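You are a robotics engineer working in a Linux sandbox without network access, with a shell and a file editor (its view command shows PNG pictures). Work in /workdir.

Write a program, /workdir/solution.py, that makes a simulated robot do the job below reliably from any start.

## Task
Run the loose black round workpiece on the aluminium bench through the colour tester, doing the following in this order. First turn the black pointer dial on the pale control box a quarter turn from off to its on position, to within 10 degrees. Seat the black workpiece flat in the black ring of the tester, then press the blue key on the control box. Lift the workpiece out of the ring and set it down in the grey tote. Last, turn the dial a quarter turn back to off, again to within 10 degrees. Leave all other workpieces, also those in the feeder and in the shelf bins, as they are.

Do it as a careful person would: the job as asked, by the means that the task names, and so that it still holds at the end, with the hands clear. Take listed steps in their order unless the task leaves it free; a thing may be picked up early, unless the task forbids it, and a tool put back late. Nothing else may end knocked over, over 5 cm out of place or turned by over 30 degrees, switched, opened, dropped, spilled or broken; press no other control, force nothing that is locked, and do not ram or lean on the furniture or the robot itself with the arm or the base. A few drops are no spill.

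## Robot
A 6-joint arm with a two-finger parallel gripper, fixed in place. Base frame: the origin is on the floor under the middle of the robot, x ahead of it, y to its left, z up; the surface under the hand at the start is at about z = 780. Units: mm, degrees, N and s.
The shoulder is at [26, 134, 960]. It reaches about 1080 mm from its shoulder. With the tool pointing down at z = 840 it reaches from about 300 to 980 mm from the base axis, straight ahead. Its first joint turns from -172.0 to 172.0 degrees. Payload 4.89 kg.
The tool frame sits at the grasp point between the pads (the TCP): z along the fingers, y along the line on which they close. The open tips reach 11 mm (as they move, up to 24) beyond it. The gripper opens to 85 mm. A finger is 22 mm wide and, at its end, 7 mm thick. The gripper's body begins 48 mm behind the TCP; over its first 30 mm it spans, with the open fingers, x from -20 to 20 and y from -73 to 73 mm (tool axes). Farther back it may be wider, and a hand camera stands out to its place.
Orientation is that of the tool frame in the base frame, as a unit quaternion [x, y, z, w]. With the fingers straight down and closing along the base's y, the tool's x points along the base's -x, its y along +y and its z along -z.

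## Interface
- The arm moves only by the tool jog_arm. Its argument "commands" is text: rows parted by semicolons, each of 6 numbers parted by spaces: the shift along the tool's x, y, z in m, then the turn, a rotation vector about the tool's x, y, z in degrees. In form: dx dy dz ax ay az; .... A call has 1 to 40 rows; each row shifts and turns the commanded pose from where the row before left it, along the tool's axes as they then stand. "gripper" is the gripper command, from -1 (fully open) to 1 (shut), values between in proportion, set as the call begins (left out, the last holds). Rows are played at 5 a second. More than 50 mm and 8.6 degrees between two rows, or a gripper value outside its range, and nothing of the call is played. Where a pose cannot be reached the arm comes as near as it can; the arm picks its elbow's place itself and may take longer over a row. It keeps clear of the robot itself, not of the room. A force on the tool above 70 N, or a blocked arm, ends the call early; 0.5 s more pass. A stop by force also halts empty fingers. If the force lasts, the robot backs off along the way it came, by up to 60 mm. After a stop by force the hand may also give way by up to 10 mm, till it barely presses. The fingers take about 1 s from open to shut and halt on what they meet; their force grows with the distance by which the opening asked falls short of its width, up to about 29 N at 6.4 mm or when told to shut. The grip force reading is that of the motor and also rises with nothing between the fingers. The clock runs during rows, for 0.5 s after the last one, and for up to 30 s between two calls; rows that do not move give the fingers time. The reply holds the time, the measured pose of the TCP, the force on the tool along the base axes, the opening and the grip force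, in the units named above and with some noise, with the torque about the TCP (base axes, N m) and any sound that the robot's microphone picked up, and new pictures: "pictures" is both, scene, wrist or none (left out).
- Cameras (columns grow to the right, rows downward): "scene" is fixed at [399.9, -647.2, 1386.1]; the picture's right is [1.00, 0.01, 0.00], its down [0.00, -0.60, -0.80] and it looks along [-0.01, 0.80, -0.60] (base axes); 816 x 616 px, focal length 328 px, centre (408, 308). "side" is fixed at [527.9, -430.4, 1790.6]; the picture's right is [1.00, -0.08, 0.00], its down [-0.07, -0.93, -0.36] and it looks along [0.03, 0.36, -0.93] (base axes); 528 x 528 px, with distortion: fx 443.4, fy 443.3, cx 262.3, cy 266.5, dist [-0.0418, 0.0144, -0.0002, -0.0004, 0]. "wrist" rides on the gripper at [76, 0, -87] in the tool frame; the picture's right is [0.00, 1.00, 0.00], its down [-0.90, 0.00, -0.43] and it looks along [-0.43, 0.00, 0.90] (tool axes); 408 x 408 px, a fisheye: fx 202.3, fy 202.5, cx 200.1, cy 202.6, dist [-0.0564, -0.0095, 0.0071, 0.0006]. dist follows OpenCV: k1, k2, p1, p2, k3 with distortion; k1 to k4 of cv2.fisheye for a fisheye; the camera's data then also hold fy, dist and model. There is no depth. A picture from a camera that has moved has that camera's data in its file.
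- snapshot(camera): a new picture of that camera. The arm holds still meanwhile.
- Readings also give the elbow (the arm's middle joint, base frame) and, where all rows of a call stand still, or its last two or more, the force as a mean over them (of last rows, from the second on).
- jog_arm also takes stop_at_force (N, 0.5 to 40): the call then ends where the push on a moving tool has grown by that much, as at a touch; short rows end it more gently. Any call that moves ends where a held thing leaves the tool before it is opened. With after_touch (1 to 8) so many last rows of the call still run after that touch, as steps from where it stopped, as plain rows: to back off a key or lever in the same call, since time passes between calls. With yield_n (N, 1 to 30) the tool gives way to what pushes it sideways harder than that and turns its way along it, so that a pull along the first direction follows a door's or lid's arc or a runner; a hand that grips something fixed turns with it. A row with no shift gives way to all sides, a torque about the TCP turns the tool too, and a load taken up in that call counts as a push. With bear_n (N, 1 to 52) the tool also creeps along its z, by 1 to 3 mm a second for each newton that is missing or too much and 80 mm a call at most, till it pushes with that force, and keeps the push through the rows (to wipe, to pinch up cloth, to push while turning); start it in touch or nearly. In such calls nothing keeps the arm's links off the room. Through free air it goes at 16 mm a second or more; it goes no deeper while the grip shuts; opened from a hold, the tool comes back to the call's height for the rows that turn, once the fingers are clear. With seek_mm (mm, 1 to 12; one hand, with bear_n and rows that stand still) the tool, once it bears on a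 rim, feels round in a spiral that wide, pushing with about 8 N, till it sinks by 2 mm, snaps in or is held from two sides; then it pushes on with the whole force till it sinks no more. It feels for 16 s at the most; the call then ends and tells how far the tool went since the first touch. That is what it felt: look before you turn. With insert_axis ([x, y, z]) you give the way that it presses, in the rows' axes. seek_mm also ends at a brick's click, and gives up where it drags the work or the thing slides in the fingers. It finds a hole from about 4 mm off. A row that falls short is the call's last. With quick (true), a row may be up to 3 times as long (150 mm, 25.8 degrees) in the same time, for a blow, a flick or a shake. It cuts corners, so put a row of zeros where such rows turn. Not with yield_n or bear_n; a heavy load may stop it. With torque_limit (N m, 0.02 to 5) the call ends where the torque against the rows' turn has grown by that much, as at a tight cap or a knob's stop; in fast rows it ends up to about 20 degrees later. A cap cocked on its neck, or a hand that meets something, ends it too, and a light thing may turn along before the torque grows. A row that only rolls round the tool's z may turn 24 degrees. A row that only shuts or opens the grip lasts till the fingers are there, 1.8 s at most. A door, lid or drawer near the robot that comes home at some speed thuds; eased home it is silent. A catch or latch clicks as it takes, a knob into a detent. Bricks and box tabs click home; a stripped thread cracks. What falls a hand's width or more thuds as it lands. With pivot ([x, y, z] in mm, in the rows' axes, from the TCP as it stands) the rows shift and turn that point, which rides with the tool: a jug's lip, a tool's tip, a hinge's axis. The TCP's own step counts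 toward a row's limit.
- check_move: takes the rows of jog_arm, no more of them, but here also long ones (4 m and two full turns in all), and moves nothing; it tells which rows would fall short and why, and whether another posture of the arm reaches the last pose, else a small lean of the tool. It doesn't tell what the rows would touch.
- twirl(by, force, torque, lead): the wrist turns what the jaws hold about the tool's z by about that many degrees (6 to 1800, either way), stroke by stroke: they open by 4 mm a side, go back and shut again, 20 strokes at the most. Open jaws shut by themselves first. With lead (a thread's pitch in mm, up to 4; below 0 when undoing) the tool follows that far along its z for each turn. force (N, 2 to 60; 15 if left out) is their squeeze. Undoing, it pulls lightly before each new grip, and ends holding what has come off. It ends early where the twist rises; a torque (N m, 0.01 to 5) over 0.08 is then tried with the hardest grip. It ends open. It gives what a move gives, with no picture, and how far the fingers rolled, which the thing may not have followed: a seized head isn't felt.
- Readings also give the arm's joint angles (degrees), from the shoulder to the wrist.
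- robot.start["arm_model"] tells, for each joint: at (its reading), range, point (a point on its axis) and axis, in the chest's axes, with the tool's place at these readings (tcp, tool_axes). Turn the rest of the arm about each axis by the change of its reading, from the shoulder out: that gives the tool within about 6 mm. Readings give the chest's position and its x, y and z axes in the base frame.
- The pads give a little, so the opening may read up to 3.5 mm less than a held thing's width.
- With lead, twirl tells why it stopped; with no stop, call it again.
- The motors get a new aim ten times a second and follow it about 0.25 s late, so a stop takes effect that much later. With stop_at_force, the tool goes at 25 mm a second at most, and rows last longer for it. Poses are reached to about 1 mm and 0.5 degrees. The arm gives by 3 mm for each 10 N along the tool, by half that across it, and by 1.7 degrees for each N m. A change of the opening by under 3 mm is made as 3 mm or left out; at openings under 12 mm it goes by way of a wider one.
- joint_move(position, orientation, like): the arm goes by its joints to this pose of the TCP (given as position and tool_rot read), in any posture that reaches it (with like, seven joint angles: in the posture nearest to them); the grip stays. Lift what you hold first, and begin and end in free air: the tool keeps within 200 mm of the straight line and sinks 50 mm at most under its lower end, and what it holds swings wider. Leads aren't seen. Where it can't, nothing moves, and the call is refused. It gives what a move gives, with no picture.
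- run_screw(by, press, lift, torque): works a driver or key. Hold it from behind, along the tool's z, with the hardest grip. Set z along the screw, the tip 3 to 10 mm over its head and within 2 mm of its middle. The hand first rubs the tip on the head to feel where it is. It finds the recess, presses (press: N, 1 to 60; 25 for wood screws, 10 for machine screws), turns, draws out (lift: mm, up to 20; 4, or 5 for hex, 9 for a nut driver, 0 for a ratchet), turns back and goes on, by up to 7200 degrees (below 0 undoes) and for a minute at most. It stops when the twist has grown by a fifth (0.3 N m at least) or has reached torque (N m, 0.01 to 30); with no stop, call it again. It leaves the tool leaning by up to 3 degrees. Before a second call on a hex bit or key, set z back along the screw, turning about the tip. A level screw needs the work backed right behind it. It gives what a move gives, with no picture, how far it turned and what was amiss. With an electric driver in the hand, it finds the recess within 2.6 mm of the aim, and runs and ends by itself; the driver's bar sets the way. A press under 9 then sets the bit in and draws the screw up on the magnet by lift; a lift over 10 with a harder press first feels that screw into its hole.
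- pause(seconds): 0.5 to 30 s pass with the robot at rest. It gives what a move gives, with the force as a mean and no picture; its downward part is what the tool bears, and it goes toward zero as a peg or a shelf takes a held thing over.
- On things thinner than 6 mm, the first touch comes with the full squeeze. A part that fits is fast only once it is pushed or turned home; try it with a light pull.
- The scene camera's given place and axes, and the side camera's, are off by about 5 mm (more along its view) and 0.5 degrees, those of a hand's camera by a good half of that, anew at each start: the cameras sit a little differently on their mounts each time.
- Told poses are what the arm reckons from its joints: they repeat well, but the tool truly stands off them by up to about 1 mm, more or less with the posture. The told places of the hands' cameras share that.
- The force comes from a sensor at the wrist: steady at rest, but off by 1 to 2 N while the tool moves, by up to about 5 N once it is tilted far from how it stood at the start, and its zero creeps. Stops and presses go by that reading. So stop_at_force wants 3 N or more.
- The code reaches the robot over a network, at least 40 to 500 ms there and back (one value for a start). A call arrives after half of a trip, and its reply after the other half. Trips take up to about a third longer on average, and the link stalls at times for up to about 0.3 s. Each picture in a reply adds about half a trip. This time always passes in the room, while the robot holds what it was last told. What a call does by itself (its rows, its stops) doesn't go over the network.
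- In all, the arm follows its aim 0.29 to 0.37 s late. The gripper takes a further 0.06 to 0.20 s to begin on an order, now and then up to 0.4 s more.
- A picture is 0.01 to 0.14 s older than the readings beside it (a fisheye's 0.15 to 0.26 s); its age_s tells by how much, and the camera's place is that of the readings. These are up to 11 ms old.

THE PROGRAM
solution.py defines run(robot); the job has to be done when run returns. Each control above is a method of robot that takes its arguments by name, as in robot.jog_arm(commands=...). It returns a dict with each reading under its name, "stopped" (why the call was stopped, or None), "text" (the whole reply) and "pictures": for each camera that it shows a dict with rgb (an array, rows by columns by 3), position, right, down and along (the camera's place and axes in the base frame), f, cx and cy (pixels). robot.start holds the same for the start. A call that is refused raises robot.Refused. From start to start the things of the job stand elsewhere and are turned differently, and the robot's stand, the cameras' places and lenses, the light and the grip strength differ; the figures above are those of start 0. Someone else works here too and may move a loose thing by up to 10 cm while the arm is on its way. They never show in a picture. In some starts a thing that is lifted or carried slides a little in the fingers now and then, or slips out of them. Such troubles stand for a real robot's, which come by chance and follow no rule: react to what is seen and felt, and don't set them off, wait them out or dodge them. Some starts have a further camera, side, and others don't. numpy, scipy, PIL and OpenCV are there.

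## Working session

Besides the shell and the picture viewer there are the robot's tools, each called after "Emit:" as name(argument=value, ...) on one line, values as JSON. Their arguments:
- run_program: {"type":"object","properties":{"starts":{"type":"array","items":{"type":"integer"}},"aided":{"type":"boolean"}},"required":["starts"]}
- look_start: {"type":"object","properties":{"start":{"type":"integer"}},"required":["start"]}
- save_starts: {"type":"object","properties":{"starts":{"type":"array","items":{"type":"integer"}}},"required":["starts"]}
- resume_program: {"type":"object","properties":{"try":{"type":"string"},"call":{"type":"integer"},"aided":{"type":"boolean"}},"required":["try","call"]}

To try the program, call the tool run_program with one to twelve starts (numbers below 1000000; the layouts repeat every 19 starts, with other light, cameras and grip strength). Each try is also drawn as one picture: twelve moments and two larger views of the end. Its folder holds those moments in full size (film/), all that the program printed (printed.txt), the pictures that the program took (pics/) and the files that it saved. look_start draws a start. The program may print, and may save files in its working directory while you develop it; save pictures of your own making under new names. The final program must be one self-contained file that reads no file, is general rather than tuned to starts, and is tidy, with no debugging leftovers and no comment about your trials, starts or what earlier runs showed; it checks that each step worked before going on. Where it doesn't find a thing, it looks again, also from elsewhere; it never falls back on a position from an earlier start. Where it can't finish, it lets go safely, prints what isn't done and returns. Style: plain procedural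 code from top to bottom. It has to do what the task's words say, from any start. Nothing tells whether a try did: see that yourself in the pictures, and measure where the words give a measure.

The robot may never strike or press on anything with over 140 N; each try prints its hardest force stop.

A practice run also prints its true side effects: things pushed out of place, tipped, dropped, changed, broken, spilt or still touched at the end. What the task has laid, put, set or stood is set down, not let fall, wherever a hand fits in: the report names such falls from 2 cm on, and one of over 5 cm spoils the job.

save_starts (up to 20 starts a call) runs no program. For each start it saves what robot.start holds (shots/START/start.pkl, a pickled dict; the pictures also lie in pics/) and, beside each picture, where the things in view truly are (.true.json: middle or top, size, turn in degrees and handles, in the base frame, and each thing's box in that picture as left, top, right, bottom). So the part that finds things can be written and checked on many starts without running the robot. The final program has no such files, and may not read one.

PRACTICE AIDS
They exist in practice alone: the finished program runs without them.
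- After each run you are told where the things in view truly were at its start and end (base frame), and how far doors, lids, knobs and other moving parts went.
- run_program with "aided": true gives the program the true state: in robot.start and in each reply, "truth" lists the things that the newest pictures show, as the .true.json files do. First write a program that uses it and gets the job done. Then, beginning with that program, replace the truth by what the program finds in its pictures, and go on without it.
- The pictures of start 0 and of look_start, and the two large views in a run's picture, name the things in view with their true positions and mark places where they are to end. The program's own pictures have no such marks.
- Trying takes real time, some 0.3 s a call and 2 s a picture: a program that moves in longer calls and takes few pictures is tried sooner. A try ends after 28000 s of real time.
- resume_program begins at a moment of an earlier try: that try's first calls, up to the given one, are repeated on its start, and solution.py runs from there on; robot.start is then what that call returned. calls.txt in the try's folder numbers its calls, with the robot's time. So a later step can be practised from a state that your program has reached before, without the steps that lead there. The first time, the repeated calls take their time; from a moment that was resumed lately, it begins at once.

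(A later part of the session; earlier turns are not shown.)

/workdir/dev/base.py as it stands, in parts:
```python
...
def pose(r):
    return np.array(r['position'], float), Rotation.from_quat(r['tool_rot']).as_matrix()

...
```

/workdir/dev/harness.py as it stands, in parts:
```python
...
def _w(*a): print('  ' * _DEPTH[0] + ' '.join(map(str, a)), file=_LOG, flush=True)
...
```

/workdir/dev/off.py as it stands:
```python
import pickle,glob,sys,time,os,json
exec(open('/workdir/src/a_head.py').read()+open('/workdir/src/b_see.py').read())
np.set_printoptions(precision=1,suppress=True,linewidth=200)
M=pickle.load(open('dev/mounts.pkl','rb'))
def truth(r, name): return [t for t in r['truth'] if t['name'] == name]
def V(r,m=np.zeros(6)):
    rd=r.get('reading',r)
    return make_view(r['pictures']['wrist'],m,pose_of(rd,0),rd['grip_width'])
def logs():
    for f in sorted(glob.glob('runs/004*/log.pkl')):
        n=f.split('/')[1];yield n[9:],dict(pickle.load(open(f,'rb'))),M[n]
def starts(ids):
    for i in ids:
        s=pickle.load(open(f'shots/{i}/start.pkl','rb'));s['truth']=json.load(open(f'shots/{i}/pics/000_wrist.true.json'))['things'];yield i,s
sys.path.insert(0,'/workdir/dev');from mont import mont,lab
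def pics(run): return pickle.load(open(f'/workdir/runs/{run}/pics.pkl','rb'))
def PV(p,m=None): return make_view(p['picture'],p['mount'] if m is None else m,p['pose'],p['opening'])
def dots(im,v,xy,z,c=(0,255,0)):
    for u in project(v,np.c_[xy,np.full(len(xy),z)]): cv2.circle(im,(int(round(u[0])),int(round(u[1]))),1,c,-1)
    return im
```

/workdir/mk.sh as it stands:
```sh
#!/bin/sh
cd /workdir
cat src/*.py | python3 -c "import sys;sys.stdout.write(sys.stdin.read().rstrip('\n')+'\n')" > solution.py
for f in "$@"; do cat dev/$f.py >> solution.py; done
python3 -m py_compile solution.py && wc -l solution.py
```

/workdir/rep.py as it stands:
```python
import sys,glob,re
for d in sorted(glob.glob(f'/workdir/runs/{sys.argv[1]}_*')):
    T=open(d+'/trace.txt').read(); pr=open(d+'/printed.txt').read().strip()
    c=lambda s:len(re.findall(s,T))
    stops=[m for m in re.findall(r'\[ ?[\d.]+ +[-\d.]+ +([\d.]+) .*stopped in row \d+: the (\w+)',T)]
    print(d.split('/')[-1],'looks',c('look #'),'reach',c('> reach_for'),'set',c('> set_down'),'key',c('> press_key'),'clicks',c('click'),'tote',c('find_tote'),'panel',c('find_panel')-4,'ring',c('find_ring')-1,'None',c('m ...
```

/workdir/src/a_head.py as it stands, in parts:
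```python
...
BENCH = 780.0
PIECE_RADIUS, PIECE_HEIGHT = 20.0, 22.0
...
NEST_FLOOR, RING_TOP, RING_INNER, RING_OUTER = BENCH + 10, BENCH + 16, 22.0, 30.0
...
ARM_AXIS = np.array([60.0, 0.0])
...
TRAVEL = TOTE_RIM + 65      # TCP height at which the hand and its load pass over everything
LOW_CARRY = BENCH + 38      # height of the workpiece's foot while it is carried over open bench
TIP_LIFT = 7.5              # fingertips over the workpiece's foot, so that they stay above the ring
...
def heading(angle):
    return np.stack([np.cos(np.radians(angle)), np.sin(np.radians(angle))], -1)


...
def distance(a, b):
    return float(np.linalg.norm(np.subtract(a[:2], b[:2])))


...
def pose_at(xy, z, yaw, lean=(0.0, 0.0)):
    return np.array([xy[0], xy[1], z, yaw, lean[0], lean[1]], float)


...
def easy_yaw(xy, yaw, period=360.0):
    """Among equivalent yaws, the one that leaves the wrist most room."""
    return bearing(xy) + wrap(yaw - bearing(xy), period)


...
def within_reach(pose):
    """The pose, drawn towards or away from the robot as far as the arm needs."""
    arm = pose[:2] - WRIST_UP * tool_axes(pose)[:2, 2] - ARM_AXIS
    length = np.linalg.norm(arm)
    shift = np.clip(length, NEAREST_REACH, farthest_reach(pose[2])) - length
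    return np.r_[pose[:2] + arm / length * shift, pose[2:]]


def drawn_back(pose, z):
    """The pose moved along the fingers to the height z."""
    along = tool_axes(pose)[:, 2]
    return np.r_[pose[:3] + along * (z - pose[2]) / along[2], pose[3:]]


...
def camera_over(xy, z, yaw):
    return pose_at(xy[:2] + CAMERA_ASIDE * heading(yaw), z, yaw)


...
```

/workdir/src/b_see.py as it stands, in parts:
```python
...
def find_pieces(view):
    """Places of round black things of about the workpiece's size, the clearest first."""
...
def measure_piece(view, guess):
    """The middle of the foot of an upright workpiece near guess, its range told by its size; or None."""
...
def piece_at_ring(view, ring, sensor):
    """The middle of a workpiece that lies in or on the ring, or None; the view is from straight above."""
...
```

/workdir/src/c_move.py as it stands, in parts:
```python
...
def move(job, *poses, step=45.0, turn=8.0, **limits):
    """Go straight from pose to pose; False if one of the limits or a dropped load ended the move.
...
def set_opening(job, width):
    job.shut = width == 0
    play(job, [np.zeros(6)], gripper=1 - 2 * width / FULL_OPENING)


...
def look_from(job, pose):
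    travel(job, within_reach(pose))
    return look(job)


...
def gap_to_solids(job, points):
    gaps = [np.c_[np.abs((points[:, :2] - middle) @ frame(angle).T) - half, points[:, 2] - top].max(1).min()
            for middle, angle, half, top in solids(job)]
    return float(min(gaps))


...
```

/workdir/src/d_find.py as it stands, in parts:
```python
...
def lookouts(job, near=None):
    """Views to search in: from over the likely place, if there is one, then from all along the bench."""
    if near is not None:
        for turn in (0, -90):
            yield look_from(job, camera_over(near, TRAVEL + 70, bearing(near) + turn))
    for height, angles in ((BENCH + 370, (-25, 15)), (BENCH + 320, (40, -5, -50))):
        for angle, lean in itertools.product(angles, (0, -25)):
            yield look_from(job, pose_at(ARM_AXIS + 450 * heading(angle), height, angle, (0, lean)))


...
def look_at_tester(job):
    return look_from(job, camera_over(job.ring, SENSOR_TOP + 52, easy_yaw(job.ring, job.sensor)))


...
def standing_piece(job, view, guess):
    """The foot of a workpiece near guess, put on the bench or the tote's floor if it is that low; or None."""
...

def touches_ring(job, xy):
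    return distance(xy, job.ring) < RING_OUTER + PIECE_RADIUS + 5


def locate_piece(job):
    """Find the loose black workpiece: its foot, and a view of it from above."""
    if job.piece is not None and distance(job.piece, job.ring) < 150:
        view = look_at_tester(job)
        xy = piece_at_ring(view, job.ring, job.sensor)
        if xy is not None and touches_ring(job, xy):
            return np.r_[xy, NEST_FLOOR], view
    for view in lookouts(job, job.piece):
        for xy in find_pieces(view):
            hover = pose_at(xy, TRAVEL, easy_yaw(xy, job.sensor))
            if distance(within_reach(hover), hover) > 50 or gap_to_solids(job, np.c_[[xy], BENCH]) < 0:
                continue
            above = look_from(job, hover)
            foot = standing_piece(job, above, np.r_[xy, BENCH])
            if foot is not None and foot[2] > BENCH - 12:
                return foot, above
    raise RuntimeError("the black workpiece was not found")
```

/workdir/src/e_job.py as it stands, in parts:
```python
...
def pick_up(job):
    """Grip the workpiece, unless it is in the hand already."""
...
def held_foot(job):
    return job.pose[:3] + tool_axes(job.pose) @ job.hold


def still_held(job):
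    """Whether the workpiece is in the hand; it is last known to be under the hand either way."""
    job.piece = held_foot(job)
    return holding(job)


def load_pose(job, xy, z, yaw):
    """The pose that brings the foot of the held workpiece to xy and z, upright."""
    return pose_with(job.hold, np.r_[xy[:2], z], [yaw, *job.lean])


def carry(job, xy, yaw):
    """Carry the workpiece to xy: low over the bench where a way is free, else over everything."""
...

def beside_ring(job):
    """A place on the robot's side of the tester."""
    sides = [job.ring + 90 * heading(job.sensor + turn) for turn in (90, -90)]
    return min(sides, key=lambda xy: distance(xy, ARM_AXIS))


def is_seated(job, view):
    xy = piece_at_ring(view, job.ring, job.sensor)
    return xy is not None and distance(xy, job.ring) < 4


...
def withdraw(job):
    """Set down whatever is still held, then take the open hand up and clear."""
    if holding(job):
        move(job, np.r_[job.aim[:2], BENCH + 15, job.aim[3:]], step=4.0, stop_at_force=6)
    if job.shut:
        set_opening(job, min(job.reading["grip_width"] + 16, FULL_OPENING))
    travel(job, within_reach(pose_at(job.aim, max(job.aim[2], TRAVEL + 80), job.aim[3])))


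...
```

Emit:
run_program(starts=[0,1,3,5,6,13,14,16], aided=true)

```text
start 0: the program ran to its end; ended at 174 s after 92 calls; force stops 0; side effects: none; picture: runs/006_start0/film.png
truly, at the start (base frame, mm): main switch middle [822.0, -218.0, 845.0], turned to 0.0 degrees (shut 0.0, open 90.0); round workpiece middle [472.0, 202.0, 791.0], turned -81.0 degrees; tester nest top [825.0, -10.0, 790.0], turned -90.0 degrees; TEST key middle [820.0, -316.0, 837.0], slid to -0.0 (shut 0.0, open 2.0); crate top [404.0, -283.0, 784.0], turned 90.0 degrees; round workpiece middle [467.0, 70.0, 791.0], turned -90.0 degrees; marker cap middle [652.0, 110.0, 787.0], turned -83.0 degrees
truly, at the end (base frame, mm): main switch middle [822.0, -218.0, 845.0], turned to -0.0 degrees (shut 0.0, open 90.0); round workpiece middle [406.0, -302.0, 795.0], turned -78.0 degrees; tester nest top [825.0, -10.0, 790.0], turned -90.0 degrees; TEST key middle [820.0, -316.0, 837.0], slid to -0.0 (shut 0.0, open 2.0); crate top [404.0, -283.0, 784.0], turned 90.0 degrees; FEED key middle [820.0, -275.0, 837.0], slid to -0.0 (shut 0.0, open 2.0); emergency stop button middle [825.0, -368.0, 859.0], slid to 0.0 (shut 0.0, open 6.0); round workpiece middle [980.0, -110.0, 856.0], turned -10.0 degrees; round workpiece middle [980.0, -110.0, 834.0], turned -50.0 degrees; feeder pusher middle [980.0, -187.0, 812.0], slid to 0.0 (shut 0.0, open 75.0); red ink marker middle [678.0, -228.0, 787.0], turned -87.0 degrees; blue ink marker middle [678.0, -272.0, 787.0], turned -93.0 degrees; sponge middle [670.0, -360.0, 796.0]; marker cap middle [625.0, -231.0, 789.0], turned -87.0 degrees; marker cap middle [625.0, -269.0, 789.0], turned -93.0 degrees; pen test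 card middle [678.0, -70.0, 780.0], turned -88.0 degrees
truly, parts that move: main switch turns from 0 (shut) to 90 (open) degrees: 0 at the start, 0 to 89.9 on the way, -0 at the end; TEST key slides from 0 (shut) to 2 (open) mm: -0 at the start, -0 to 1.2 on the way, -0 at the end; FEED key slides from 0 (shut) to 2 (open) mm: -0 at the start, -0 to -0 on the way, -0 at the end; emergency stop button slides from 0 (shut) to 6 (open) mm: 0 at the start, 0 to 0 on the way, 0 at the end; feeder pusher slides from 0 (shut) to 75 (open) mm: 0 at the start, 0 to 0 on the way, 0 at the end

start 1: the program ran to its end; ended at 189 s after 94 calls; force stops 0; side effects: none; picture: runs/006_start1/film.png
truly, at the start (base frame, mm): main switch middle [822.0, -268.0, 845.0], turned to 0.0 degrees (shut 0.0, open 90.0); round workpiece middle [535.0, 184.0, 791.0], turned -126.0 degrees; tester nest top [825.0, -60.0, 790.0], turned -90.0 degrees; TEST key middle [820.0, -366.0, 837.0], slid to -0.0 (shut 0.0, open 2.0); crate top [459.0, -258.0, 784.0], turned -99.0 degrees; grey tote middle [459.0, -258.0, 840.0], turned -99.0 degrees
truly, at the end (base frame, mm): main switch middle [822.0, -268.0, 845.0], turned to -0.0 degrees (shut 0.0, open 90.0); round workpiece middle [456.0, -279.0, 795.0], turned -131.0 degrees; tester nest top [825.0, -60.0, 790.0], turned -90.0 degrees; TEST key middle [820.0, -366.0, 837.0], slid to -0.0 (shut 0.0, open 2.0); crate top [459.0, -258.0, 784.0], turned -99.0 degrees; FEED key middle [820.0, -325.0, 837.0], slid to -0.0 (shut 0.0, open 2.0); emergency stop button middle [825.0, -418.0, 859.0], slid to 0.0 (shut 0.0, open 6.0); round workpiece middle [980.0, -160.0, 856.0], turned -10.0 degrees; round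 workpiece middle [980.0, -160.0, 834.0], turned -50.0 degrees; feeder pusher middle [980.0, -237.0, 812.0], slid to 0.0 (shut 0.0, open 75.0); red ink marker middle [678.0, -278.0, 787.0], turned -87.0 degrees; blue ink marker middle [678.0, -322.0, 787.0], turned -93.0 degrees; sponge middle [670.0, -410.0, 796.0]; marker cap middle [625.0, -281.0, 789.0], turned -87.0 degrees; marker cap middle [625.0, -319.0, 789.0], turned -93.0 degrees; pen test card middle [678.0, -120.0, 780.0], turned -88.0 degrees
truly, parts that move: main switch turns from 0 (shut) to 90 (open) degrees: 0 at the start, 0 to 90 on the way, -0 at the end; TEST key slides from 0 (shut) to 2 (open) mm: -0 at the start, -0 to 1.4 on the way, -0 at the end; FEED key slides from 0 (shut) to 2 (open) mm: -0 at the start, -0 to -0 on the way, -0 at the end; emergency stop button slides from 0 (shut) to 6 (open) mm: 0 at the start, 0 to 0 on the way, 0 at the end; feeder pusher slides from 0 (shut) to 75 (open) mm: 0 at the start, 0 to 0 on the way, 0 at the end; top bench drawer unit drawer slides from 0 (shut) to 455 (open) mm: 0 at the start, 0 to 0 on the way, 0 at the end

start 3: the program ran to its end; ended at 186 s after 94 calls; force stops 0; side effects: none; picture: runs/006_start3/film.png
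truly, at the start (base frame, mm): main switch middle [822.0, -218.0, 845.0], turned to 0.0 degrees (shut 0.0, open 90.0); round workpiece middle [402.0, 22.0, 791.0], turned 39.0 degrees; tester nest top [825.0, -10.0, 790.0], turned -90.0 degrees; TEST key middle [820.0, -316.0, 837.0], slid to -0.0 (shut 0.0, open 2.0); crate top [445.0, -271.0, 784.0], turned -100.0 degrees; grey tote middle [445.0, -271.0, 840.0], turned -100.0 degrees
truly, at the end (base frame, mm): main switch middle [822.0, -218.0, 845.0], turned to 0.1 degrees (shut 0.0, open 90.0); round workpiece middle [442.0, -289.0, 795.0], turned 0.0 degrees; tester nest top [825.0, -10.0, 790.0], turned -90.0 degrees; TEST key middle [820.0, -316.0, 837.0], slid to -0.0 (shut 0.0, open 2.0); crate top [445.0, -271.0, 784.0], turned -100.0 degrees; FEED key middle [820.0, -275.0, 837.0], slid to -0.0 (shut 0.0, open 2.0); emergency stop button middle [825.0, -368.0, 859.0], slid to 0.0 (shut 0.0, open 6.0); round workpiece middle [980.0, -110.0, 856.0], turned -10.0 degrees; round workpiece middle [980.0, -110.0, 834.0], turned -50.0 degrees; feeder pusher middle [980.0, -187.0, 812.0], slid to 0.0 (shut 0.0, open 75.0); red ink marker middle [678.0, -228.0, 787.0], turned -87.0 degrees; blue ink marker middle [678.0, -272.0, 787.0], turned -93.0 degrees; sponge middle [670.0, -360.0, 796.0]; marker cap middle [625.0, -231.0, 789.0], turned -87.0 degrees; marker cap middle [625.0, -269.0, 789.0], turned -93.0 degrees; pen test card middle [678.0, -70.0, 780.0], turned -88.0 degrees
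truly, parts that move: main switch turns from 0 (shut) to 90 (open) degrees: 0 at the start, 0 to 90 on the way, 0.1 at the end; TEST key slides from 0 (shut) to 2 (open) mm: -0 at the start, -0 to 1.3 on the way, -0 at the end; FEED key slides from 0 (shut) to 2 (open) mm: -0 at the start, -0 to -0 on the way, -0 at the end; emergency stop button slides from 0 (shut) to 6 (open) mm: 0 at the start, 0 to 0 on the way, 0 at the end; feeder pusher slides from 0 (shut) to 75 (open) mm: 0 at the start, 0 to 0 on the way, 0 at the end

start 5: the program ran to its end; ended at 188 s after 94 calls; force stops 0; side effects: none; picture: runs/006_start5/film.png
truly, at the start (base frame, mm): main switch middle [872.0, -318.0, 845.0], turned to 0.0 degrees (shut 0.0, open 90.0); round workpiece middle [619.0, 36.0, 791.0], turned 54.0 degrees; tester nest top [875.0, -110.0, 790.0], turned -90.0 degrees; TEST key middle [870.0, -416.0, 837.0], slid to -0.0 (shut 0.0, open 2.0); crate top [502.0, -408.0, 784.0], turned -88.0 degrees; round workpiece middle [550.0, -63.0, 791.0], turned -90.0 degrees; grey tote middle [502.0, -408.0, 840.0], turned -88.0 degrees; pen test card middle [728.0, -170.0, 780.0], turned -88.0 degrees; marker cap middle [675.0, -331.0, 789.0], turned -87.0 degrees; marker cap middle [702.0, 10.0, 787.0], turned -83.0 degrees; marker cap middle [675.0, -369.0, 789.0], turned -93.0 degrees; red ink marker middle [728.0, -328.0, 787.0], turned -87.0 degrees
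truly, at the end (base frame, mm): main switch middle [872.0, -318.0, 845.0], turned to -0.0 degrees (shut 0.0, open 90.0); round workpiece middle [503.0, -429.0, 795.0], turned 28.0 degrees; tester nest top [875.0, -110.0, 790.0], turned -90.0 degrees; TEST key middle [870.0, -416.0, 837.0], slid to -0.0 (shut 0.0, open 2.0); crate top [502.0, -408.0, 784.0], turned -88.0 degrees; FEED key middle [870.0, -375.0, 837.0], slid to -0.0 (shut 0.0, open 2.0); emergency stop button middle [875.0, -468.0, 859.0], slid to 0.0 (shut 0.0, open 6.0); red ink marker middle [728.0, -328.0, 787.0], turned -87.0 degrees; round workpiece middle [1030.0, -210.0, 856.0], turned -10.0 degrees; blue ink marker middle [728.0, -372.0, 787.0], turned -93.0 degrees; round workpiece middle [1030.0, -210.0, 834.0], turned -50.0 degrees; feeder pusher middle [1030.0, -287.0, 812.0], slid to 0.0 (shut 0.0, open 75.0); marker cap middle [675.0, -331.0, 789.0], turned -87.0 degrees; marker cap middle [675.0, -369.0, 789.0], turned -93.0 degrees; sponge middle [720.0, -460.0, 796.0]; pen test card middle [728.0, -170.0, 780.0], turned -88.0 degrees
truly, parts that move: main switch turns from 0 (shut) to 90 (open) degrees: 0 at the start, 0 to 90 on the way, -0 at the end; TEST key slides from 0 (shut) to 2 (open) mm: -0 at the start, -0 to 1.5 on the way, -0 at the end; FEED key slides from 0 (shut) to 2 (open) mm: -0 at the start, -0 to -0 on the way, -0 at the end; emergency stop button slides from 0 (shut) to 6 (open) mm: 0 at the start, 0 to 0 on the way, 0 at the end; feeder pusher slides from 0 (shut) to 75 (open) mm: 0 at the start, 0 to 0 on the way, 0 at the end; top bench drawer unit drawer slides from 0 (shut) to 455 (open) mm: 0 at the start, 0 to 0 on the way, 0 at the end

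start 6: the program ran to its end; ended at 191 s after 94 calls; force stops 0; side effects: none; picture: runs/006_start6/film.png
truly, at the start (base frame, mm): main switch middle [872.0, -318.0, 845.0], turned to 0.0 degrees (shut 0.0, open 90.0); round workpiece middle [380.0, 106.0, 791.0], turned 144.0 degrees; tester nest top [875.0, -110.0, 790.0], turned -90.0 degrees; TEST key middle [870.0, -416.0, 837.0], slid to -0.0 (shut 0.0, open 2.0); crate top [490.0, -176.0, 784.0], turned -90.0 degrees; grey tote middle [490.0, -176.0, 840.0], turned -90.0 degrees
truly, at the end (base frame, mm): main switch middle [872.0, -318.0, 845.0], turned to 0.1 degrees (shut 0.0, open 90.0); round workpiece middle [491.0, -195.0, 795.0], turned 69.0 degrees; tester nest top [875.0, -110.0, 790.0], turned -90.0 degrees; TEST key middle [870.0, -416.0, 837.0], slid to -0.0 (shut 0.0, open 2.0); crate top [490.0, -176.0, 784.0], turned -90.0 degrees; FEED key middle [870.0, -375.0, 837.0], slid to -0.0 (shut 0.0, open 2.0); emergency stop button middle [875.0, -468.0, 859.0], slid to 0.0 (shut 0.0, open 6.0); red ink marker middle [728.0, -328.0, 787.0], turned -87.0 degrees; round workpiece middle [1030.0, -210.0, 856.0], turned -10.0 degrees; blue ink marker middle [728.0, -372.0, 787.0], turned -93.0 degrees; round workpiece middle [1030.0, -210.0, 834.0], turned -50.0 degrees; feeder pusher middle [1030.0, -287.0, 812.0], slid to 0.0 (shut 0.0, open 75.0); marker cap middle [675.0, -331.0, 789.0], turned -87.0 degrees; marker cap middle [675.0, -369.0, 789.0], turned -93.0 degrees; sponge middle [720.0, -460.0, 796.0]; pen test card middle [728.0, -170.0, 780.0], turned -88.0 degrees
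truly, parts that move: main switch turns from 0 (shut) to 90 (open) degrees: 0 at the start, 0 to 90 on the way, 0.1 at the end; TEST key slides from 0 (shut) to 2 (open) mm: -0 at the start, -0 to 1.5 on the way, -0 at the end; FEED key slides from 0 (shut) to 2 (open) mm: -0 at the start, -0 to -0 on the way, -0 at the end; emergency stop button slides from 0 (shut) to 6 (open) mm: 0 at the start, 0 to 0 on the way, 0 at the end; feeder pusher slides from 0 (shut) to 75 (open) mm: 0 at the start, 0 to 0 on the way, 0 at the end; top bench drawer unit drawer slides from 0 (shut) to 455 (open) mm: 0 at the start, 0 to 0 on the way, 0 at the end

start 13: the program ran to its end; ended at 183 s after 94 calls; force stops 0; side effects: none; picture: runs/006_start13/film.png
truly, at the start (base frame, mm): main switch middle [822.0, -318.0, 845.0], turned to 0.0 degrees (shut 0.0, open 90.0); round workpiece middle [345.0, 57.0, 791.0], turned -83.0 degrees; tester nest top [825.0, -110.0, 790.0], turned -90.0 degrees; TEST key middle [820.0, -416.0, 837.0], slid to -0.0 (shut 0.0, open 2.0); crate top [440.0, -177.0, 784.0], turned -90.0 degrees; round workpiece middle [500.0, 143.0, 791.0], turned -90.0 degrees; clip handle middle [642.0, 566.0, 924.0], turned to -1.1 degrees (shut -1.0, open 23.0); binder clip middle [632.0, 566.0, 915.0], turned -90.0 degrees; marker cap middle [652.0, 10.0, 787.0], turned -83.0 degrees
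truly, at the end (base frame, mm): main switch middle [822.0, -318.0, 845.0], turned to -0.0 degrees (shut 0.0, open 90.0); round workpiece middle [440.0, -200.0, 795.0], turned -79.0 degrees; tester nest top [825.0, -110.0, 790.0], turned -90.0 degrees; TEST key middle [820.0, -416.0, 837.0], slid to -0.0 (shut 0.0, open 2.0); crate top [440.0, -177.0, 784.0], turned -90.0 degrees; FEED key middle [820.0, -375.0, 837.0], slid to -0.0 (shut 0.0, open 2.0); emergency stop button middle [825.0, -468.0, 859.0], slid to 0.0 (shut 0.0, open 6.0); round workpiece middle [980.0, -210.0, 856.0], turned -10.0 degrees; round workpiece middle [980.0, -210.0, 834.0], turned -50.0 degrees; feeder pusher middle [980.0, -287.0, 812.0], slid to 0.0 (shut 0.0, open 75.0); red ink marker middle [678.0, -328.0, 787.0], turned -87.0 degrees; blue ink marker middle [678.0, -372.0, 787.0], turned -93.0 degrees; sponge middle [670.0, -460.0, 796.0]; marker cap middle [625.0, -331.0, 789.0], turned -87.0 degrees; marker cap middle [625.0, -369.0, 789.0], turned -93.0 degrees; pen test card middle [678.0, -170.0, 780.0], turned -88.0 degrees
truly, parts that move: main switch turns from 0 (shut) to 90 (open) degrees: 0 at the start, 0 to 90 on the way, -0 at the end; TEST key slides from 0 (shut) to 2 (open) mm: -0 at the start, -0 to 1.3 on the way, -0 at the end; clip handle turns from -1 (shut) to 23 (open) degrees: -1.1 at the start, -1.1 to -1.1 on the way, -1.1 at the end; FEED key slides from 0 (shut) to 2 (open) mm: -0 at the start, -0 to -0 on the way, -0 at the end; emergency stop button slides from 0 (shut) to 6 (open) mm: 0 at the start, 0 to 0 on the way, 0 at the end; feeder pusher slides from 0 (shut) to 75 (open) mm: 0 at the start, 0 to 0 on the way, 0 at the end; top bench drawer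 unit drawer slides from 0 (shut) to 455 (open) mm: 0 at the start, 0 to 0 on the way, 0 at the end

start 14: the program ran to its end; ended at 207 s after 103 calls; force stops 0; side effects: none; picture: runs/006_start14/film.png
truly, at the start (base frame, mm): main switch middle [772.0, -268.0, 845.0], turned to 0.0 degrees (shut 0.0, open 90.0); round workpiece middle [274.0, 151.0, 791.0], turned 159.0 degrees; tester nest top [775.0, -60.0, 790.0], turned -90.0 degrees; TEST key middle [770.0, -366.0, 837.0], slid to -0.0 (shut 0.0, open 2.0); crate top [352.0, -195.0, 784.0], turned -73.0 degrees; marker cap middle [602.0, 60.0, 787.0], turned -83.0 degrees; pen test card middle [628.0, -120.0, 780.0], turned -88.0 degrees
truly, at the end (base frame, mm): main switch middle [772.0, -268.0, 845.0], turned to 0.0 degrees (shut 0.0, open 90.0); round workpiece middle [359.0, -216.0, 795.0], turned 114.0 degrees; tester nest top [775.0, -60.0, 790.0], turned -90.0 degrees; TEST key middle [770.0, -366.0, 837.0], slid to -0.0 (shut 0.0, open 2.0); crate top [352.0, -195.0, 784.0], turned -73.0 degrees; FEED key middle [770.0, -325.0, 837.0], slid to -0.0 (shut 0.0, open 2.0); emergency stop button middle [775.0, -418.0, 859.0], slid to 0.0 (shut 0.0, open 6.0); round workpiece middle [930.0, -160.0, 856.0], turned -10.0 degrees; round workpiece middle [930.0, -160.0, 834.0], turned -50.0 degrees; feeder pusher middle [930.0, -237.0, 812.0], slid to 0.0 (shut 0.0, open 75.0); red ink marker middle [628.0, -278.0, 787.0], turned -87.0 degrees; blue ink marker middle [628.0, -322.0, 787.0], turned -93.0 degrees; sponge middle [620.0, -410.0, 796.0]; marker cap middle [575.0, -281.0, 789.0], turned -87.0 degrees; marker cap middle [575.0, -319.0, 789.0],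 turned -93.0 degrees; pen test card middle [628.0, -120.0, 780.0], turned -88.0 degrees
truly, parts that move: main switch turns from 0 (shut) to 90 (open) degrees: 0 at the start, 0 to 90 on the way, 0 at the end; TEST key slides from 0 (shut) to 2 (open) mm: -0 at the start, -0 to 1.3 on the way, -0 at the end; FEED key slides from 0 (shut) to 2 (open) mm: -0 at the start, -0 to -0 on the way, -0 at the end; emergency stop button slides from 0 (shut) to 6 (open) mm: 0 at the start, 0 to 0 on the way, 0 at the end; feeder pusher slides from 0 (shut) to 75 (open) mm: 0 at the start, 0 to 0 on the way, 0 at the end; top bench drawer unit drawer slides from 0 (shut) to 455 (open) mm: 0 at the start, 0 to 0 on the way, 0 at the end

start 16: the program ran to its end; ended at 169 s after 92 calls; force stops 0; side effects: none; picture: runs/006_start16/film.png
truly, at the start (base frame, mm): main switch middle [772.0, -218.0, 845.0], turned to 0.0 degrees (shut 0.0, open 90.0); round workpiece middle [391.0, 67.0, 791.0], turned -23.0 degrees; tester nest top [775.0, -10.0, 790.0], turned -90.0 degrees; TEST key middle [770.0, -316.0, 837.0], slid to -0.0 (shut 0.0, open 2.0); crate top [425.0, -250.0, 784.0], turned -90.0 degrees; round workpiece middle [485.0, 70.0, 791.0], turned -90.0 degrees; pen test card middle [628.0, -70.0, 780.0], turned -88.0 degrees; marker cap middle [602.0, 110.0, 787.0], turned -83.0 degrees; marker cap middle [575.0, -231.0, 789.0], turned -87.0 degrees; grey tote middle [425.0, -250.0, 840.0], turned -90.0 degrees; red ink marker middle [628.0, -228.0, 787.0], turned -87.0 degrees; marker cap middle [575.0, -269.0, 789.0], turned -93.0 degrees; blue ink marker middle [628.0, -272.0, 787.0], turned -93.0 degrees; FEED key middle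 [770.0, -275.0, 837.0], slid to -0.0 (shut 0.0, open 2.0)
truly, at the end (base frame, mm): main switch middle [772.0, -218.0, 845.0], turned to 0.0 degrees (shut 0.0, open 90.0); round workpiece middle [423.0, -268.0, 795.0], turned -25.0 degrees; tester nest top [775.0, -10.0, 790.0], turned -90.0 degrees; TEST key middle [770.0, -316.0, 837.0], slid to -0.0 (shut 0.0, open 2.0); crate top [425.0, -250.0, 784.0], turned -90.0 degrees; FEED key middle [770.0, -275.0, 837.0], slid to -0.0 (shut 0.0, open 2.0); emergency stop button middle [775.0, -368.0, 859.0], slid to 0.0 (shut 0.0, open 6.0); round workpiece middle [930.0, -110.0, 856.0], turned -10.0 degrees; round workpiece middle [930.0, -110.0, 834.0], turned -50.0 degrees; feeder pusher middle [930.0, -187.0, 812.0], slid to 0.0 (shut 0.0, open 75.0); red ink marker middle [628.0, -228.0, 787.0], turned -87.0 degrees; blue ink marker middle [628.0, -272.0, 787.0], turned -93.0 degrees; sponge middle [620.0, -360.0, 796.0]; marker cap middle [575.0, -231.0, 789.0], turned -87.0 degrees; marker cap middle [575.0, -269.0, 789.0], turned -93.0 degrees; pen test card middle [628.0, -70.0, 780.0], turned -88.0 degrees
truly, parts that move: main switch turns from 0 (shut) to 90 (open) degrees: 0 at the start, 0 to 90 on the way, 0 at the end; TEST key slides from 0 (shut) to 2 (open) mm: -0 at the start, -0 to 1.3 on the way, -0 at the end; FEED key slides from 0 (shut) to 2 (open) mm: -0 at the start, -0 to -0 on the way, -0 at the end; emergency stop button slides from 0 (shut) to 6 (open) mm: 0 at the start, 0 to 0 on the way, 0 at the end; feeder pusher slides from 0 (shut) to 75 (open) mm: 0 at the start, 0 to 0 on the way, 0 at the end; top bench drawer unit drawer slides from 0 (shut) to 455 (open) mm: 0 at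 the start, 0 to 0 on the way, 0 at the end
```

```bash
cd /workdir && python3 rep.py 006
```

```text
006_start0 looks 24 reach 2 set 2 key 1 clicks 3 tote 1 panel 1 ring 1 None 0 stops 828.5f 860.6f 814.3f lamp ['0.42', '0.98'] grasp [('-91', '0'), ('-91', '0')] 
006_start1 looks 25 reach 2 set 2 key 1 clicks 3 tote 1 panel 1 ring 2 None 0 stops 819.7f 860.6f 809.5f lamp ['0.43', '0.79'] grasp [('-91', '0'), ('-91', '0')] 
006_start13 looks 25 reach 2 set 2 key 1 clicks 3 tote 1 panel 1 ring 2 None 0 stops 820.1f 861.f 821.8f lamp ['0.43', '0.92'] grasp [('-92', '0'), ('-92', '0')] 
006_start14 looks 26 reach 3 set 2 key 1 clicks 3 tote 1 panel 1 ring 2 None 0 stops 821.f 860.5f 848.4h 813.7f lamp ['0.43', '0.92'] grasp [('-2', '0'), ('-92', '0'), ('-92', '0')] 
006_start16 looks 24 reach 2 set 2 key 1 clicks 3 tote 1 panel 1 ring 1 None 0 stops 820.8f 860.7f 814.2f lamp ['0.42', '0.96'] grasp [('-89', '0'), ('-89', '0')] 
006_start3 looks 25 reach 2 set 2 key 1 clicks 3 tote 1 panel 1 ring 2 None 0 stops 820.5f 860.4f 814.5f lamp ['0.44', '0.91'] grasp [('-61', '0'), ('-91', '0')] 
006_start5 looks 25 reach 2 set 2 key 1 clicks 3 tote 1 panel 1 ring 2 None 0 stops 819.7f 861.1f 814.f lamp ['0.41', '0.97'] grasp [('-61', '0'), ('-91', '0')] 
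006_start6 looks 25 reach 2 set 2 key 1 clicks 3 tote 1 panel 1 ring 2 None 0 stops 819.4f 861.2f 813.4f lamp ['0.43', '0.99'] grasp [('-15', '0'), ('-90', '0')] 
```

```bash
cd /workdir && for s in 0 1 6 13 16; do echo == $s; grep -o 'true piece.*' runs/006_start$s/trace.txt | uniq | tr '\n' ' ' | sed 's/true piece//g'; echo; grep -A3 '> check_hold' runs/006_start$s/trace.txt | grep measure; done; sed -n '/> put_in_tote/,/> turn_dial/p' runs/006_start14/trace.txt | cut -c1-150 | tail -42
```

```text
== 0
 [472.0, 202.0, 791.0] 0  [736.0, -8.0, 821.0] 0  [826.0, -8.0, 801.0] 0  [405.0, -319.0, 947.0] 0  [406.0, -302.0, 795.0] 0 
    measure_piece view#16 [735.7  -8.2 817.9] = [736.6 -10.  807.5] [0.0s]
== 1
 [535.0, 184.0, 791.0] 0  [735.0, -58.0, 830.0] 0  [825.0, -59.0, 801.0] 0  [454.0, -295.0, 951.0] 0  [456.0, -279.0, 795.0] 0 
    measure_piece view#17 [734.9 -58.2 818.4] = [734.3 -58.1 818.1] [0.0s]
== 6
 [380.0, 106.0, 791.0] 0  [785.0, -110.0, 829.0] 0  [875.0, -110.0, 801.0] 0  [490.0, -211.0, 946.0] 0  [491.0, -195.0, 795.0] 0 
    measure_piece view#17 [ 784.8 -111.   818. ] = [ 784.5 -110.6  817.6] [0.0s]
== 13
 [345.0, 57.0, 791.0] 0  [734.0, -107.0, 829.0] 0  [825.0, -110.0, 801.0] 0  [441.0, -215.0, 940.0] 0  [440.0, -200.0, 795.0] 0 
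    measure_piece view#17 [ 734.5 -107.4  817. ] = [ 734.1 -108.4  815.7] [0.0s]
== 16
 [391.0, 67.0, 791.0] 0  [683.0, -13.0, 829.0] 0  [776.0, -10.0, 801.0] 0  [423.0, -286.0, 946.0] 0  [423.0, -268.0, 795.0] 0 
    measure_piece view#16 [683.8 -12.6 818.3] = [682.5 -14.  816.3] [0.0s]
        piece_at_ring view#20 [775.6 -60.4] 268.00 = [775.6 -61.4] [0.0s]
      < locate_piece ([775.6 -61.4 790. ],view#20)
      plan_grasp view#20 [775.6 -61.4 790. ] = (-92.00,0.00) [0.0s]
      c67 t127 [775.  -61.5 964.7 -91.8  -0.   -0.2] w 55.9 F [0.0, -0.5, 0.0]  
      c68 t132 [775.4 -61.6 865.1 -91.9  -0.   -0.2] w 55.9 F [-0.1, 0.1, 0.0]  
      c69 t135 [775.4 -61.7 820.  -91.9  -0.   -0.2] w 55.9 F [0.0, -0.3, 0.1]  
    < reach_for_piece [775.6 -61.4 790. ]
    c70 t137 [775.4 -61.7 820.3 -91.9  -0.   -0.2] w 40.0 F [-0.1, -0.3, 0.6]  
  > carry  [685.7 -57.3] -91.98
    c71 t139 [775.3 -61.4 848.4 -91.9  -0.   -0.2] w 5.5 F [0.0, -0.3, -0.8]  stopped in row 4: the held thing left the tool; the commanded pose is no
  < carry False
  > pick_up 
    c72 t140 [775.2 -61.4 870.1 -91.9  -0.   -0.2] w 0.0 F [-0.4, 0.0, -0.4]  
    c73 t142 [775.2 -61.4 870.1 -91.9  -0.   -0.2] w 56.4 F [-0.3, 0.3, -0.6]  
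    > reach_for_piece 
      > locate_piece 
        c74 t144 [ 773.1 -136.7  879.8  -91.9   -0.    -0.2] w 56.4 F [-0.2, 0.3, 0.5]  
        look #21 true piece [773.0, -62.0, 801.0] 0
        piece_at_ring view#21 [775.6 -60.4] 268.00 = [775.6 -60.4] [0.0s]
      < locate_piece ([775.6 -60.4 790. ],view#21)
      plan_grasp view#21 [775.6 -60.4 790. ] = (-92.00,0.00) [0.0s]
      c76 t146 [775.2 -60.5 965.2 -91.9  -0.   -0.2] w 56.4 F [-0.3, -0.7, -0.4]  
      c77 t151 [775.2 -60.6 865.3 -91.9  -0.   -0.2] w 55.9 F [-0.1, 0.2, 0.3]  
      c78 t155 [775.4 -60.9 819.6 -91.9  -0.   -0.2] w 56.4 F [-0.2, 0.3, 0.4]  
    < reach_for_piece [775.6 -60.4 790. ]
    c79 t157 [775.3 -60.9 819.9 -91.9  -0.   -0.2] w 40.0 F [0.0, 0.3, 0.8]  
  > carry  [685.7 -57.3] -91.98
    c80 t158 [775.4 -60.9 848.  -91.9  -0.   -0.2] w 40.0 F [-0.3, -0.3, -1.3]  
    c81 t160 [685.3 -57.2 847.6 -91.9   0.1   0.2] w 40.0 F [0.2, -0.1, -0.5]  
  < carry True
  c82 t165 [ 363.2 -230.3  964.5  -73.2    0.3   -0. ] w 40.0 F [0.3, 0.1, -0.1]  
  look #22 true piece [362.0, -230.0, 946.0] 0
  > set_down  [ 359.1 -215.4] 784.00 -73.12 15.00
    c84 t167 [ 359.4 -216.1  964.8  -73.2    0.3   -0. ] w 40.0 F [0.1, -0.5, -0.2]  
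    c85 t173 [ 359.6 -215.7  835.8  -73.2   -0.3    0.1] w 40.0 F [0.0, 0.3, 0.2]  
    c86 t176 [ 359.8 -216.1  813.7  -73.2   -0.3    0.1] w 39.6 F [-0.2, 0.3, 0.6]  stopped in row 14: the force on the tool changed by as much as was
    c87 t178 [ 359.8 -216.1  813.7  -73.2   -0.3    0.1] w 56.8 F [0.1, -0.1, 0.2]  
  < set_down True
  c88 t180 [ 359.7 -214.6  965.   -73.2    0.2    0. ] w 56.8 F [0.0, -0.3, -0.5]  
  look #23 true piece [359.0, -216.0, 795.0] 0
  measure_piece view#23 [ 359.1 -215.4  784. ] = [ 359.6 -217.6  783.7] [0.0s]
> turn_dial  -180.00 -90.00
```

View /workdir/runs/006_start14/film.png

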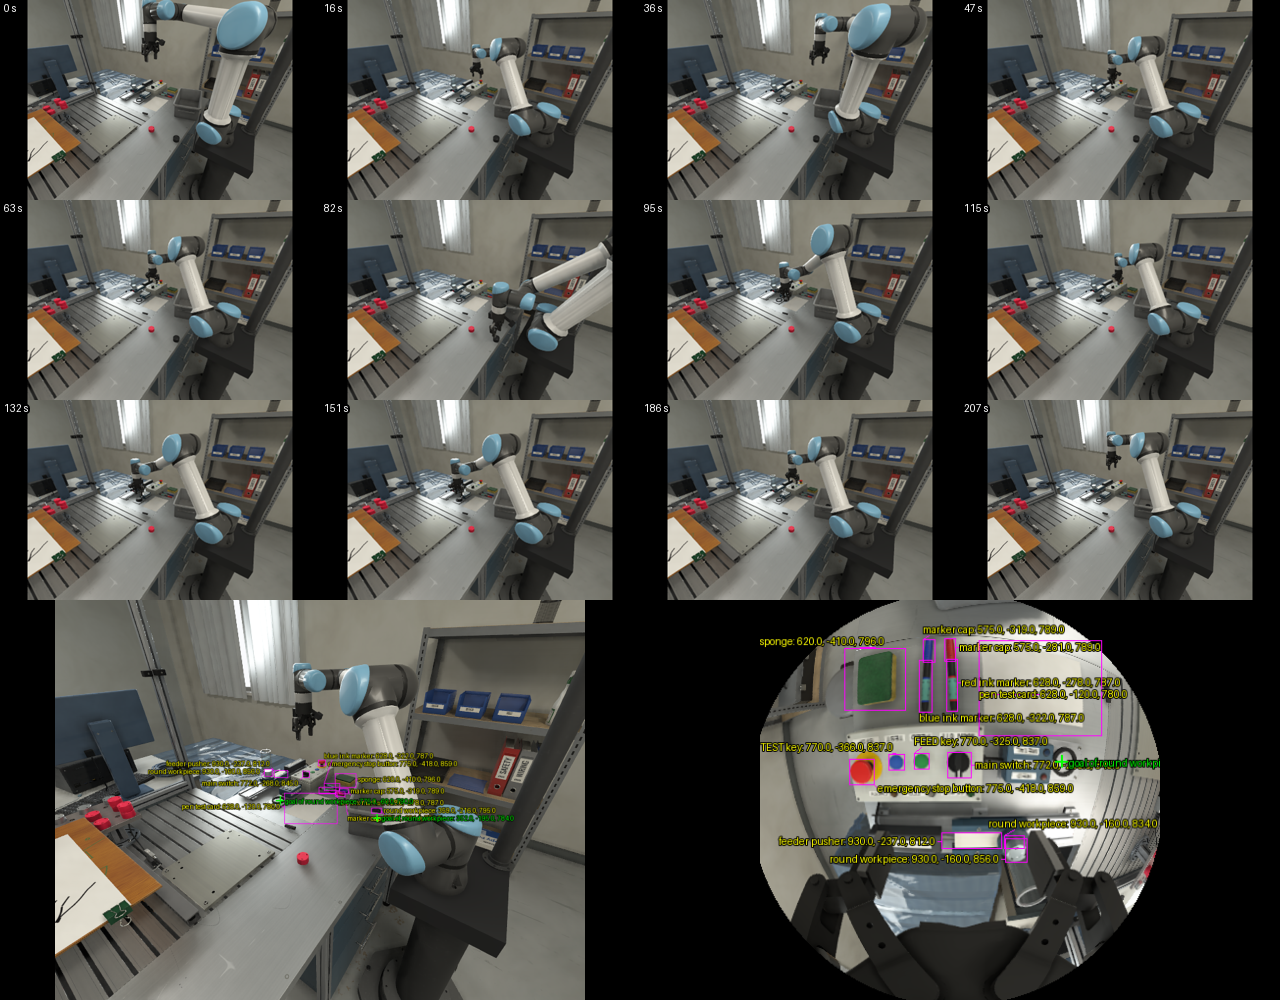

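```bash
cd /workdir && cat > dev/ed.py <<'E'
def sub(p,*pairs):
    p='/workdir/src/'+p
    s=open(p).read()
    for a,b in pairs:
        assert a in s,(p,a)
        s=s.replace(a,b)
    open(p,'w').write(s)
def cut(p,start,end,new):
    p='/workdir/src/'+p
    s=open(p).read();a=s.index(start);b=s.index(end,a) if end else len(s);open(p,'w').write(s[:a]+new+s[b:])
E
python3 - <<'E'
exec(open('/workdir/dev/ed.py').read())
sub('a_head.py',("LOW_CARRY =","OVERLOOK = TRAVEL + 70       # TCP height for a first look at a place\nLOW_CARRY ="))
cut('d_find.py','def touches_ring',None,'''def touches_ring(job, xy):
    return distance(xy, job.ring) < RING_OUTER + PIECE_RADIUS + 5


def towards_robot(job):
    """The unit vector across the tester that points to the robot's side of it."""
    across = heading(job.sensor + 90)
    return across * np.sign(across @ (ARM_AXIS - job.ring))


def on_open_bench(job, xy):
    """Whether xy is in reach, off the devices, and not behind the tester where the feeder is."""
    place = pose_at(xy, BENCH, 0)
    return (distance(within_reach(place), place) < 50 and gap_to_solids(job, place[None, :3]) > 0
            and (xy - job.ring) @ towards_robot(job) > -100)


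def locate_piece(job):
    """Find the loose black workpiece: its foot, and a view of it from above."""
    if job.piece is not None and distance(job.piece, job.ring) < 150:
        view = look_at_tester(job)
        xy = piece_at_ring(view, job.ring, job.sensor)
        if xy is not None and touches_ring(job, xy):
            return np.r_[xy, NEST_FLOOR], view
    for view in lookouts(job, job.piece):
        for xy in [xy for xy in find_pieces(view) if on_open_bench(job, xy)]:
            above = look_from(job, pose_at(xy, OVERLOOK, easy_yaw(xy, job.sensor)))
            foot = standing_piece(job, above, np.r_[xy, BENCH])
            if foot is not None and foot[2] > BENCH - 15:
                return foot, above
    raise RuntimeError("the black workpiece was not found")


''')
sub('d_find.py',("camera_over(near, TRAVEL + 70,","camera_over(near, OVERLOOK,"))
cut('e_job.py','def beside_ring','def is_seated','''def beside_ring(job):
    return job.ring + 90 * towards_robot(job)


''')
sub('e_job.py',("TRAVEL + 80","OVERLOOK"))
E
cat > dev/t5.py <<'E'
exec(open('dev/off.py').read())
for d in sorted(glob.glob('runs/00[56]_*')):
    P=pics(d[5:]);m=P[-1]['mount'];o=[];hit=miss=0
    for i,p in enumerate(P):
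        if p['pose'][2]<955 or p['where'] in('put_in_tote',) and p['opening']<45: continue
        v=PV(p,m);b=[t for t in p['truth'] if t['name']=='round workpiece']
        C=find_pieces(v); ok=False
        for xy in C:
            f=measure_piece(v,np.r_[xy,780.])
            if b and distance(xy,b[0]['centre'])<15: ok=True; o+=[] if f is not None else [f'{i}:unmeasured']
            elif f is not None and f[2]>765: o.append(f'{i}:{f.round().astype(int)}')
        hit+=ok
    print(d[5:],hit,*o)
E
python3 dev/t5.py
```

```text
005_start4 15 4:[828 459 798] 10:[  71 -755  773] 19:[ 871 -302  800] 23:[ 423 -250  809]
006_start0 6 6:[ 822 -280  767]
006_start1 7 6:[ 998 -324  788]
006_start13 7 13:[ 892 -348  766]
006_start14 7
006_start16 7 6:[ 771 -277  773]
006_start3 7 6:[ 506 -624  797] 6:[ 960 -271  795]
006_start5 8 9:[ 438 -536  803]
006_start6 7 0:[ 880 -320  801]
```

```bash
cd /workdir && python3 - <<'E'
exec(open('/workdir/dev/ed.py').read())
sub('d_find.py',("if foot is not None and foot[2] > BENCH - 15:","if foot is not None and BENCH - 12 < foot[2] < RING_TOP + 4:"))
E
cat > dev/drops.py <<'E'


# ======== practice: let the piece fall on purpose, then recover
def _drop(job, a, b, frac, step):
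    here = a + (b - a) * frac
    n = max(distance(a, b), 1)
    lead = a + (b - a) * max(0, frac - 3 * step / n)
    (travel if lead[2] > 900 else move)(job, lead)
    if not still_held(job): return
    move(job, a + (b - a) * min(1, frac + 1 * step / n), step=step, gripper=-0.2)
    job.piece = held_foot(job)
    set_opening(job, 0)
    r = job.robot.snapshot(camera='scene'); t = [t for t in r['truth'] if t['name'] == 'round workpiece']
    _w('DROPPED at', job.pose[:3], 'true', [(x['centre'], x.get('tilt')) for x in t[:1]])
def turn_dial(job, a, b): pass
def test_piece(job, v): pass
def seat_piece(job):
    rng = np.random.default_rng(int(job.robot.start['position'][0] * 10) + _SEED)
    yaw = easy_yaw(job.ring, job.sensor)
    for k in range(_N):
        pick_up(job)
        if not carry(job, beside_ring(job), yaw): continue
        if k % 2 == 0:
            _drop(job, job.aim, load_pose(job, job.ring, LOW_CARRY, yaw), rng.uniform(0.55, 1.0), 20.)
        else:
            a = drawn_back(job.aim, TRAVEL); b = np.r_[job.tote[:2], TRAVEL, a[3:]]
            _drop(job, a, b, rng.uniform(0.1, 0.9), 25.)
_SEED, _N = 0, 8
E
./mk.sh harness drops
```

```text
996 solution.py
```

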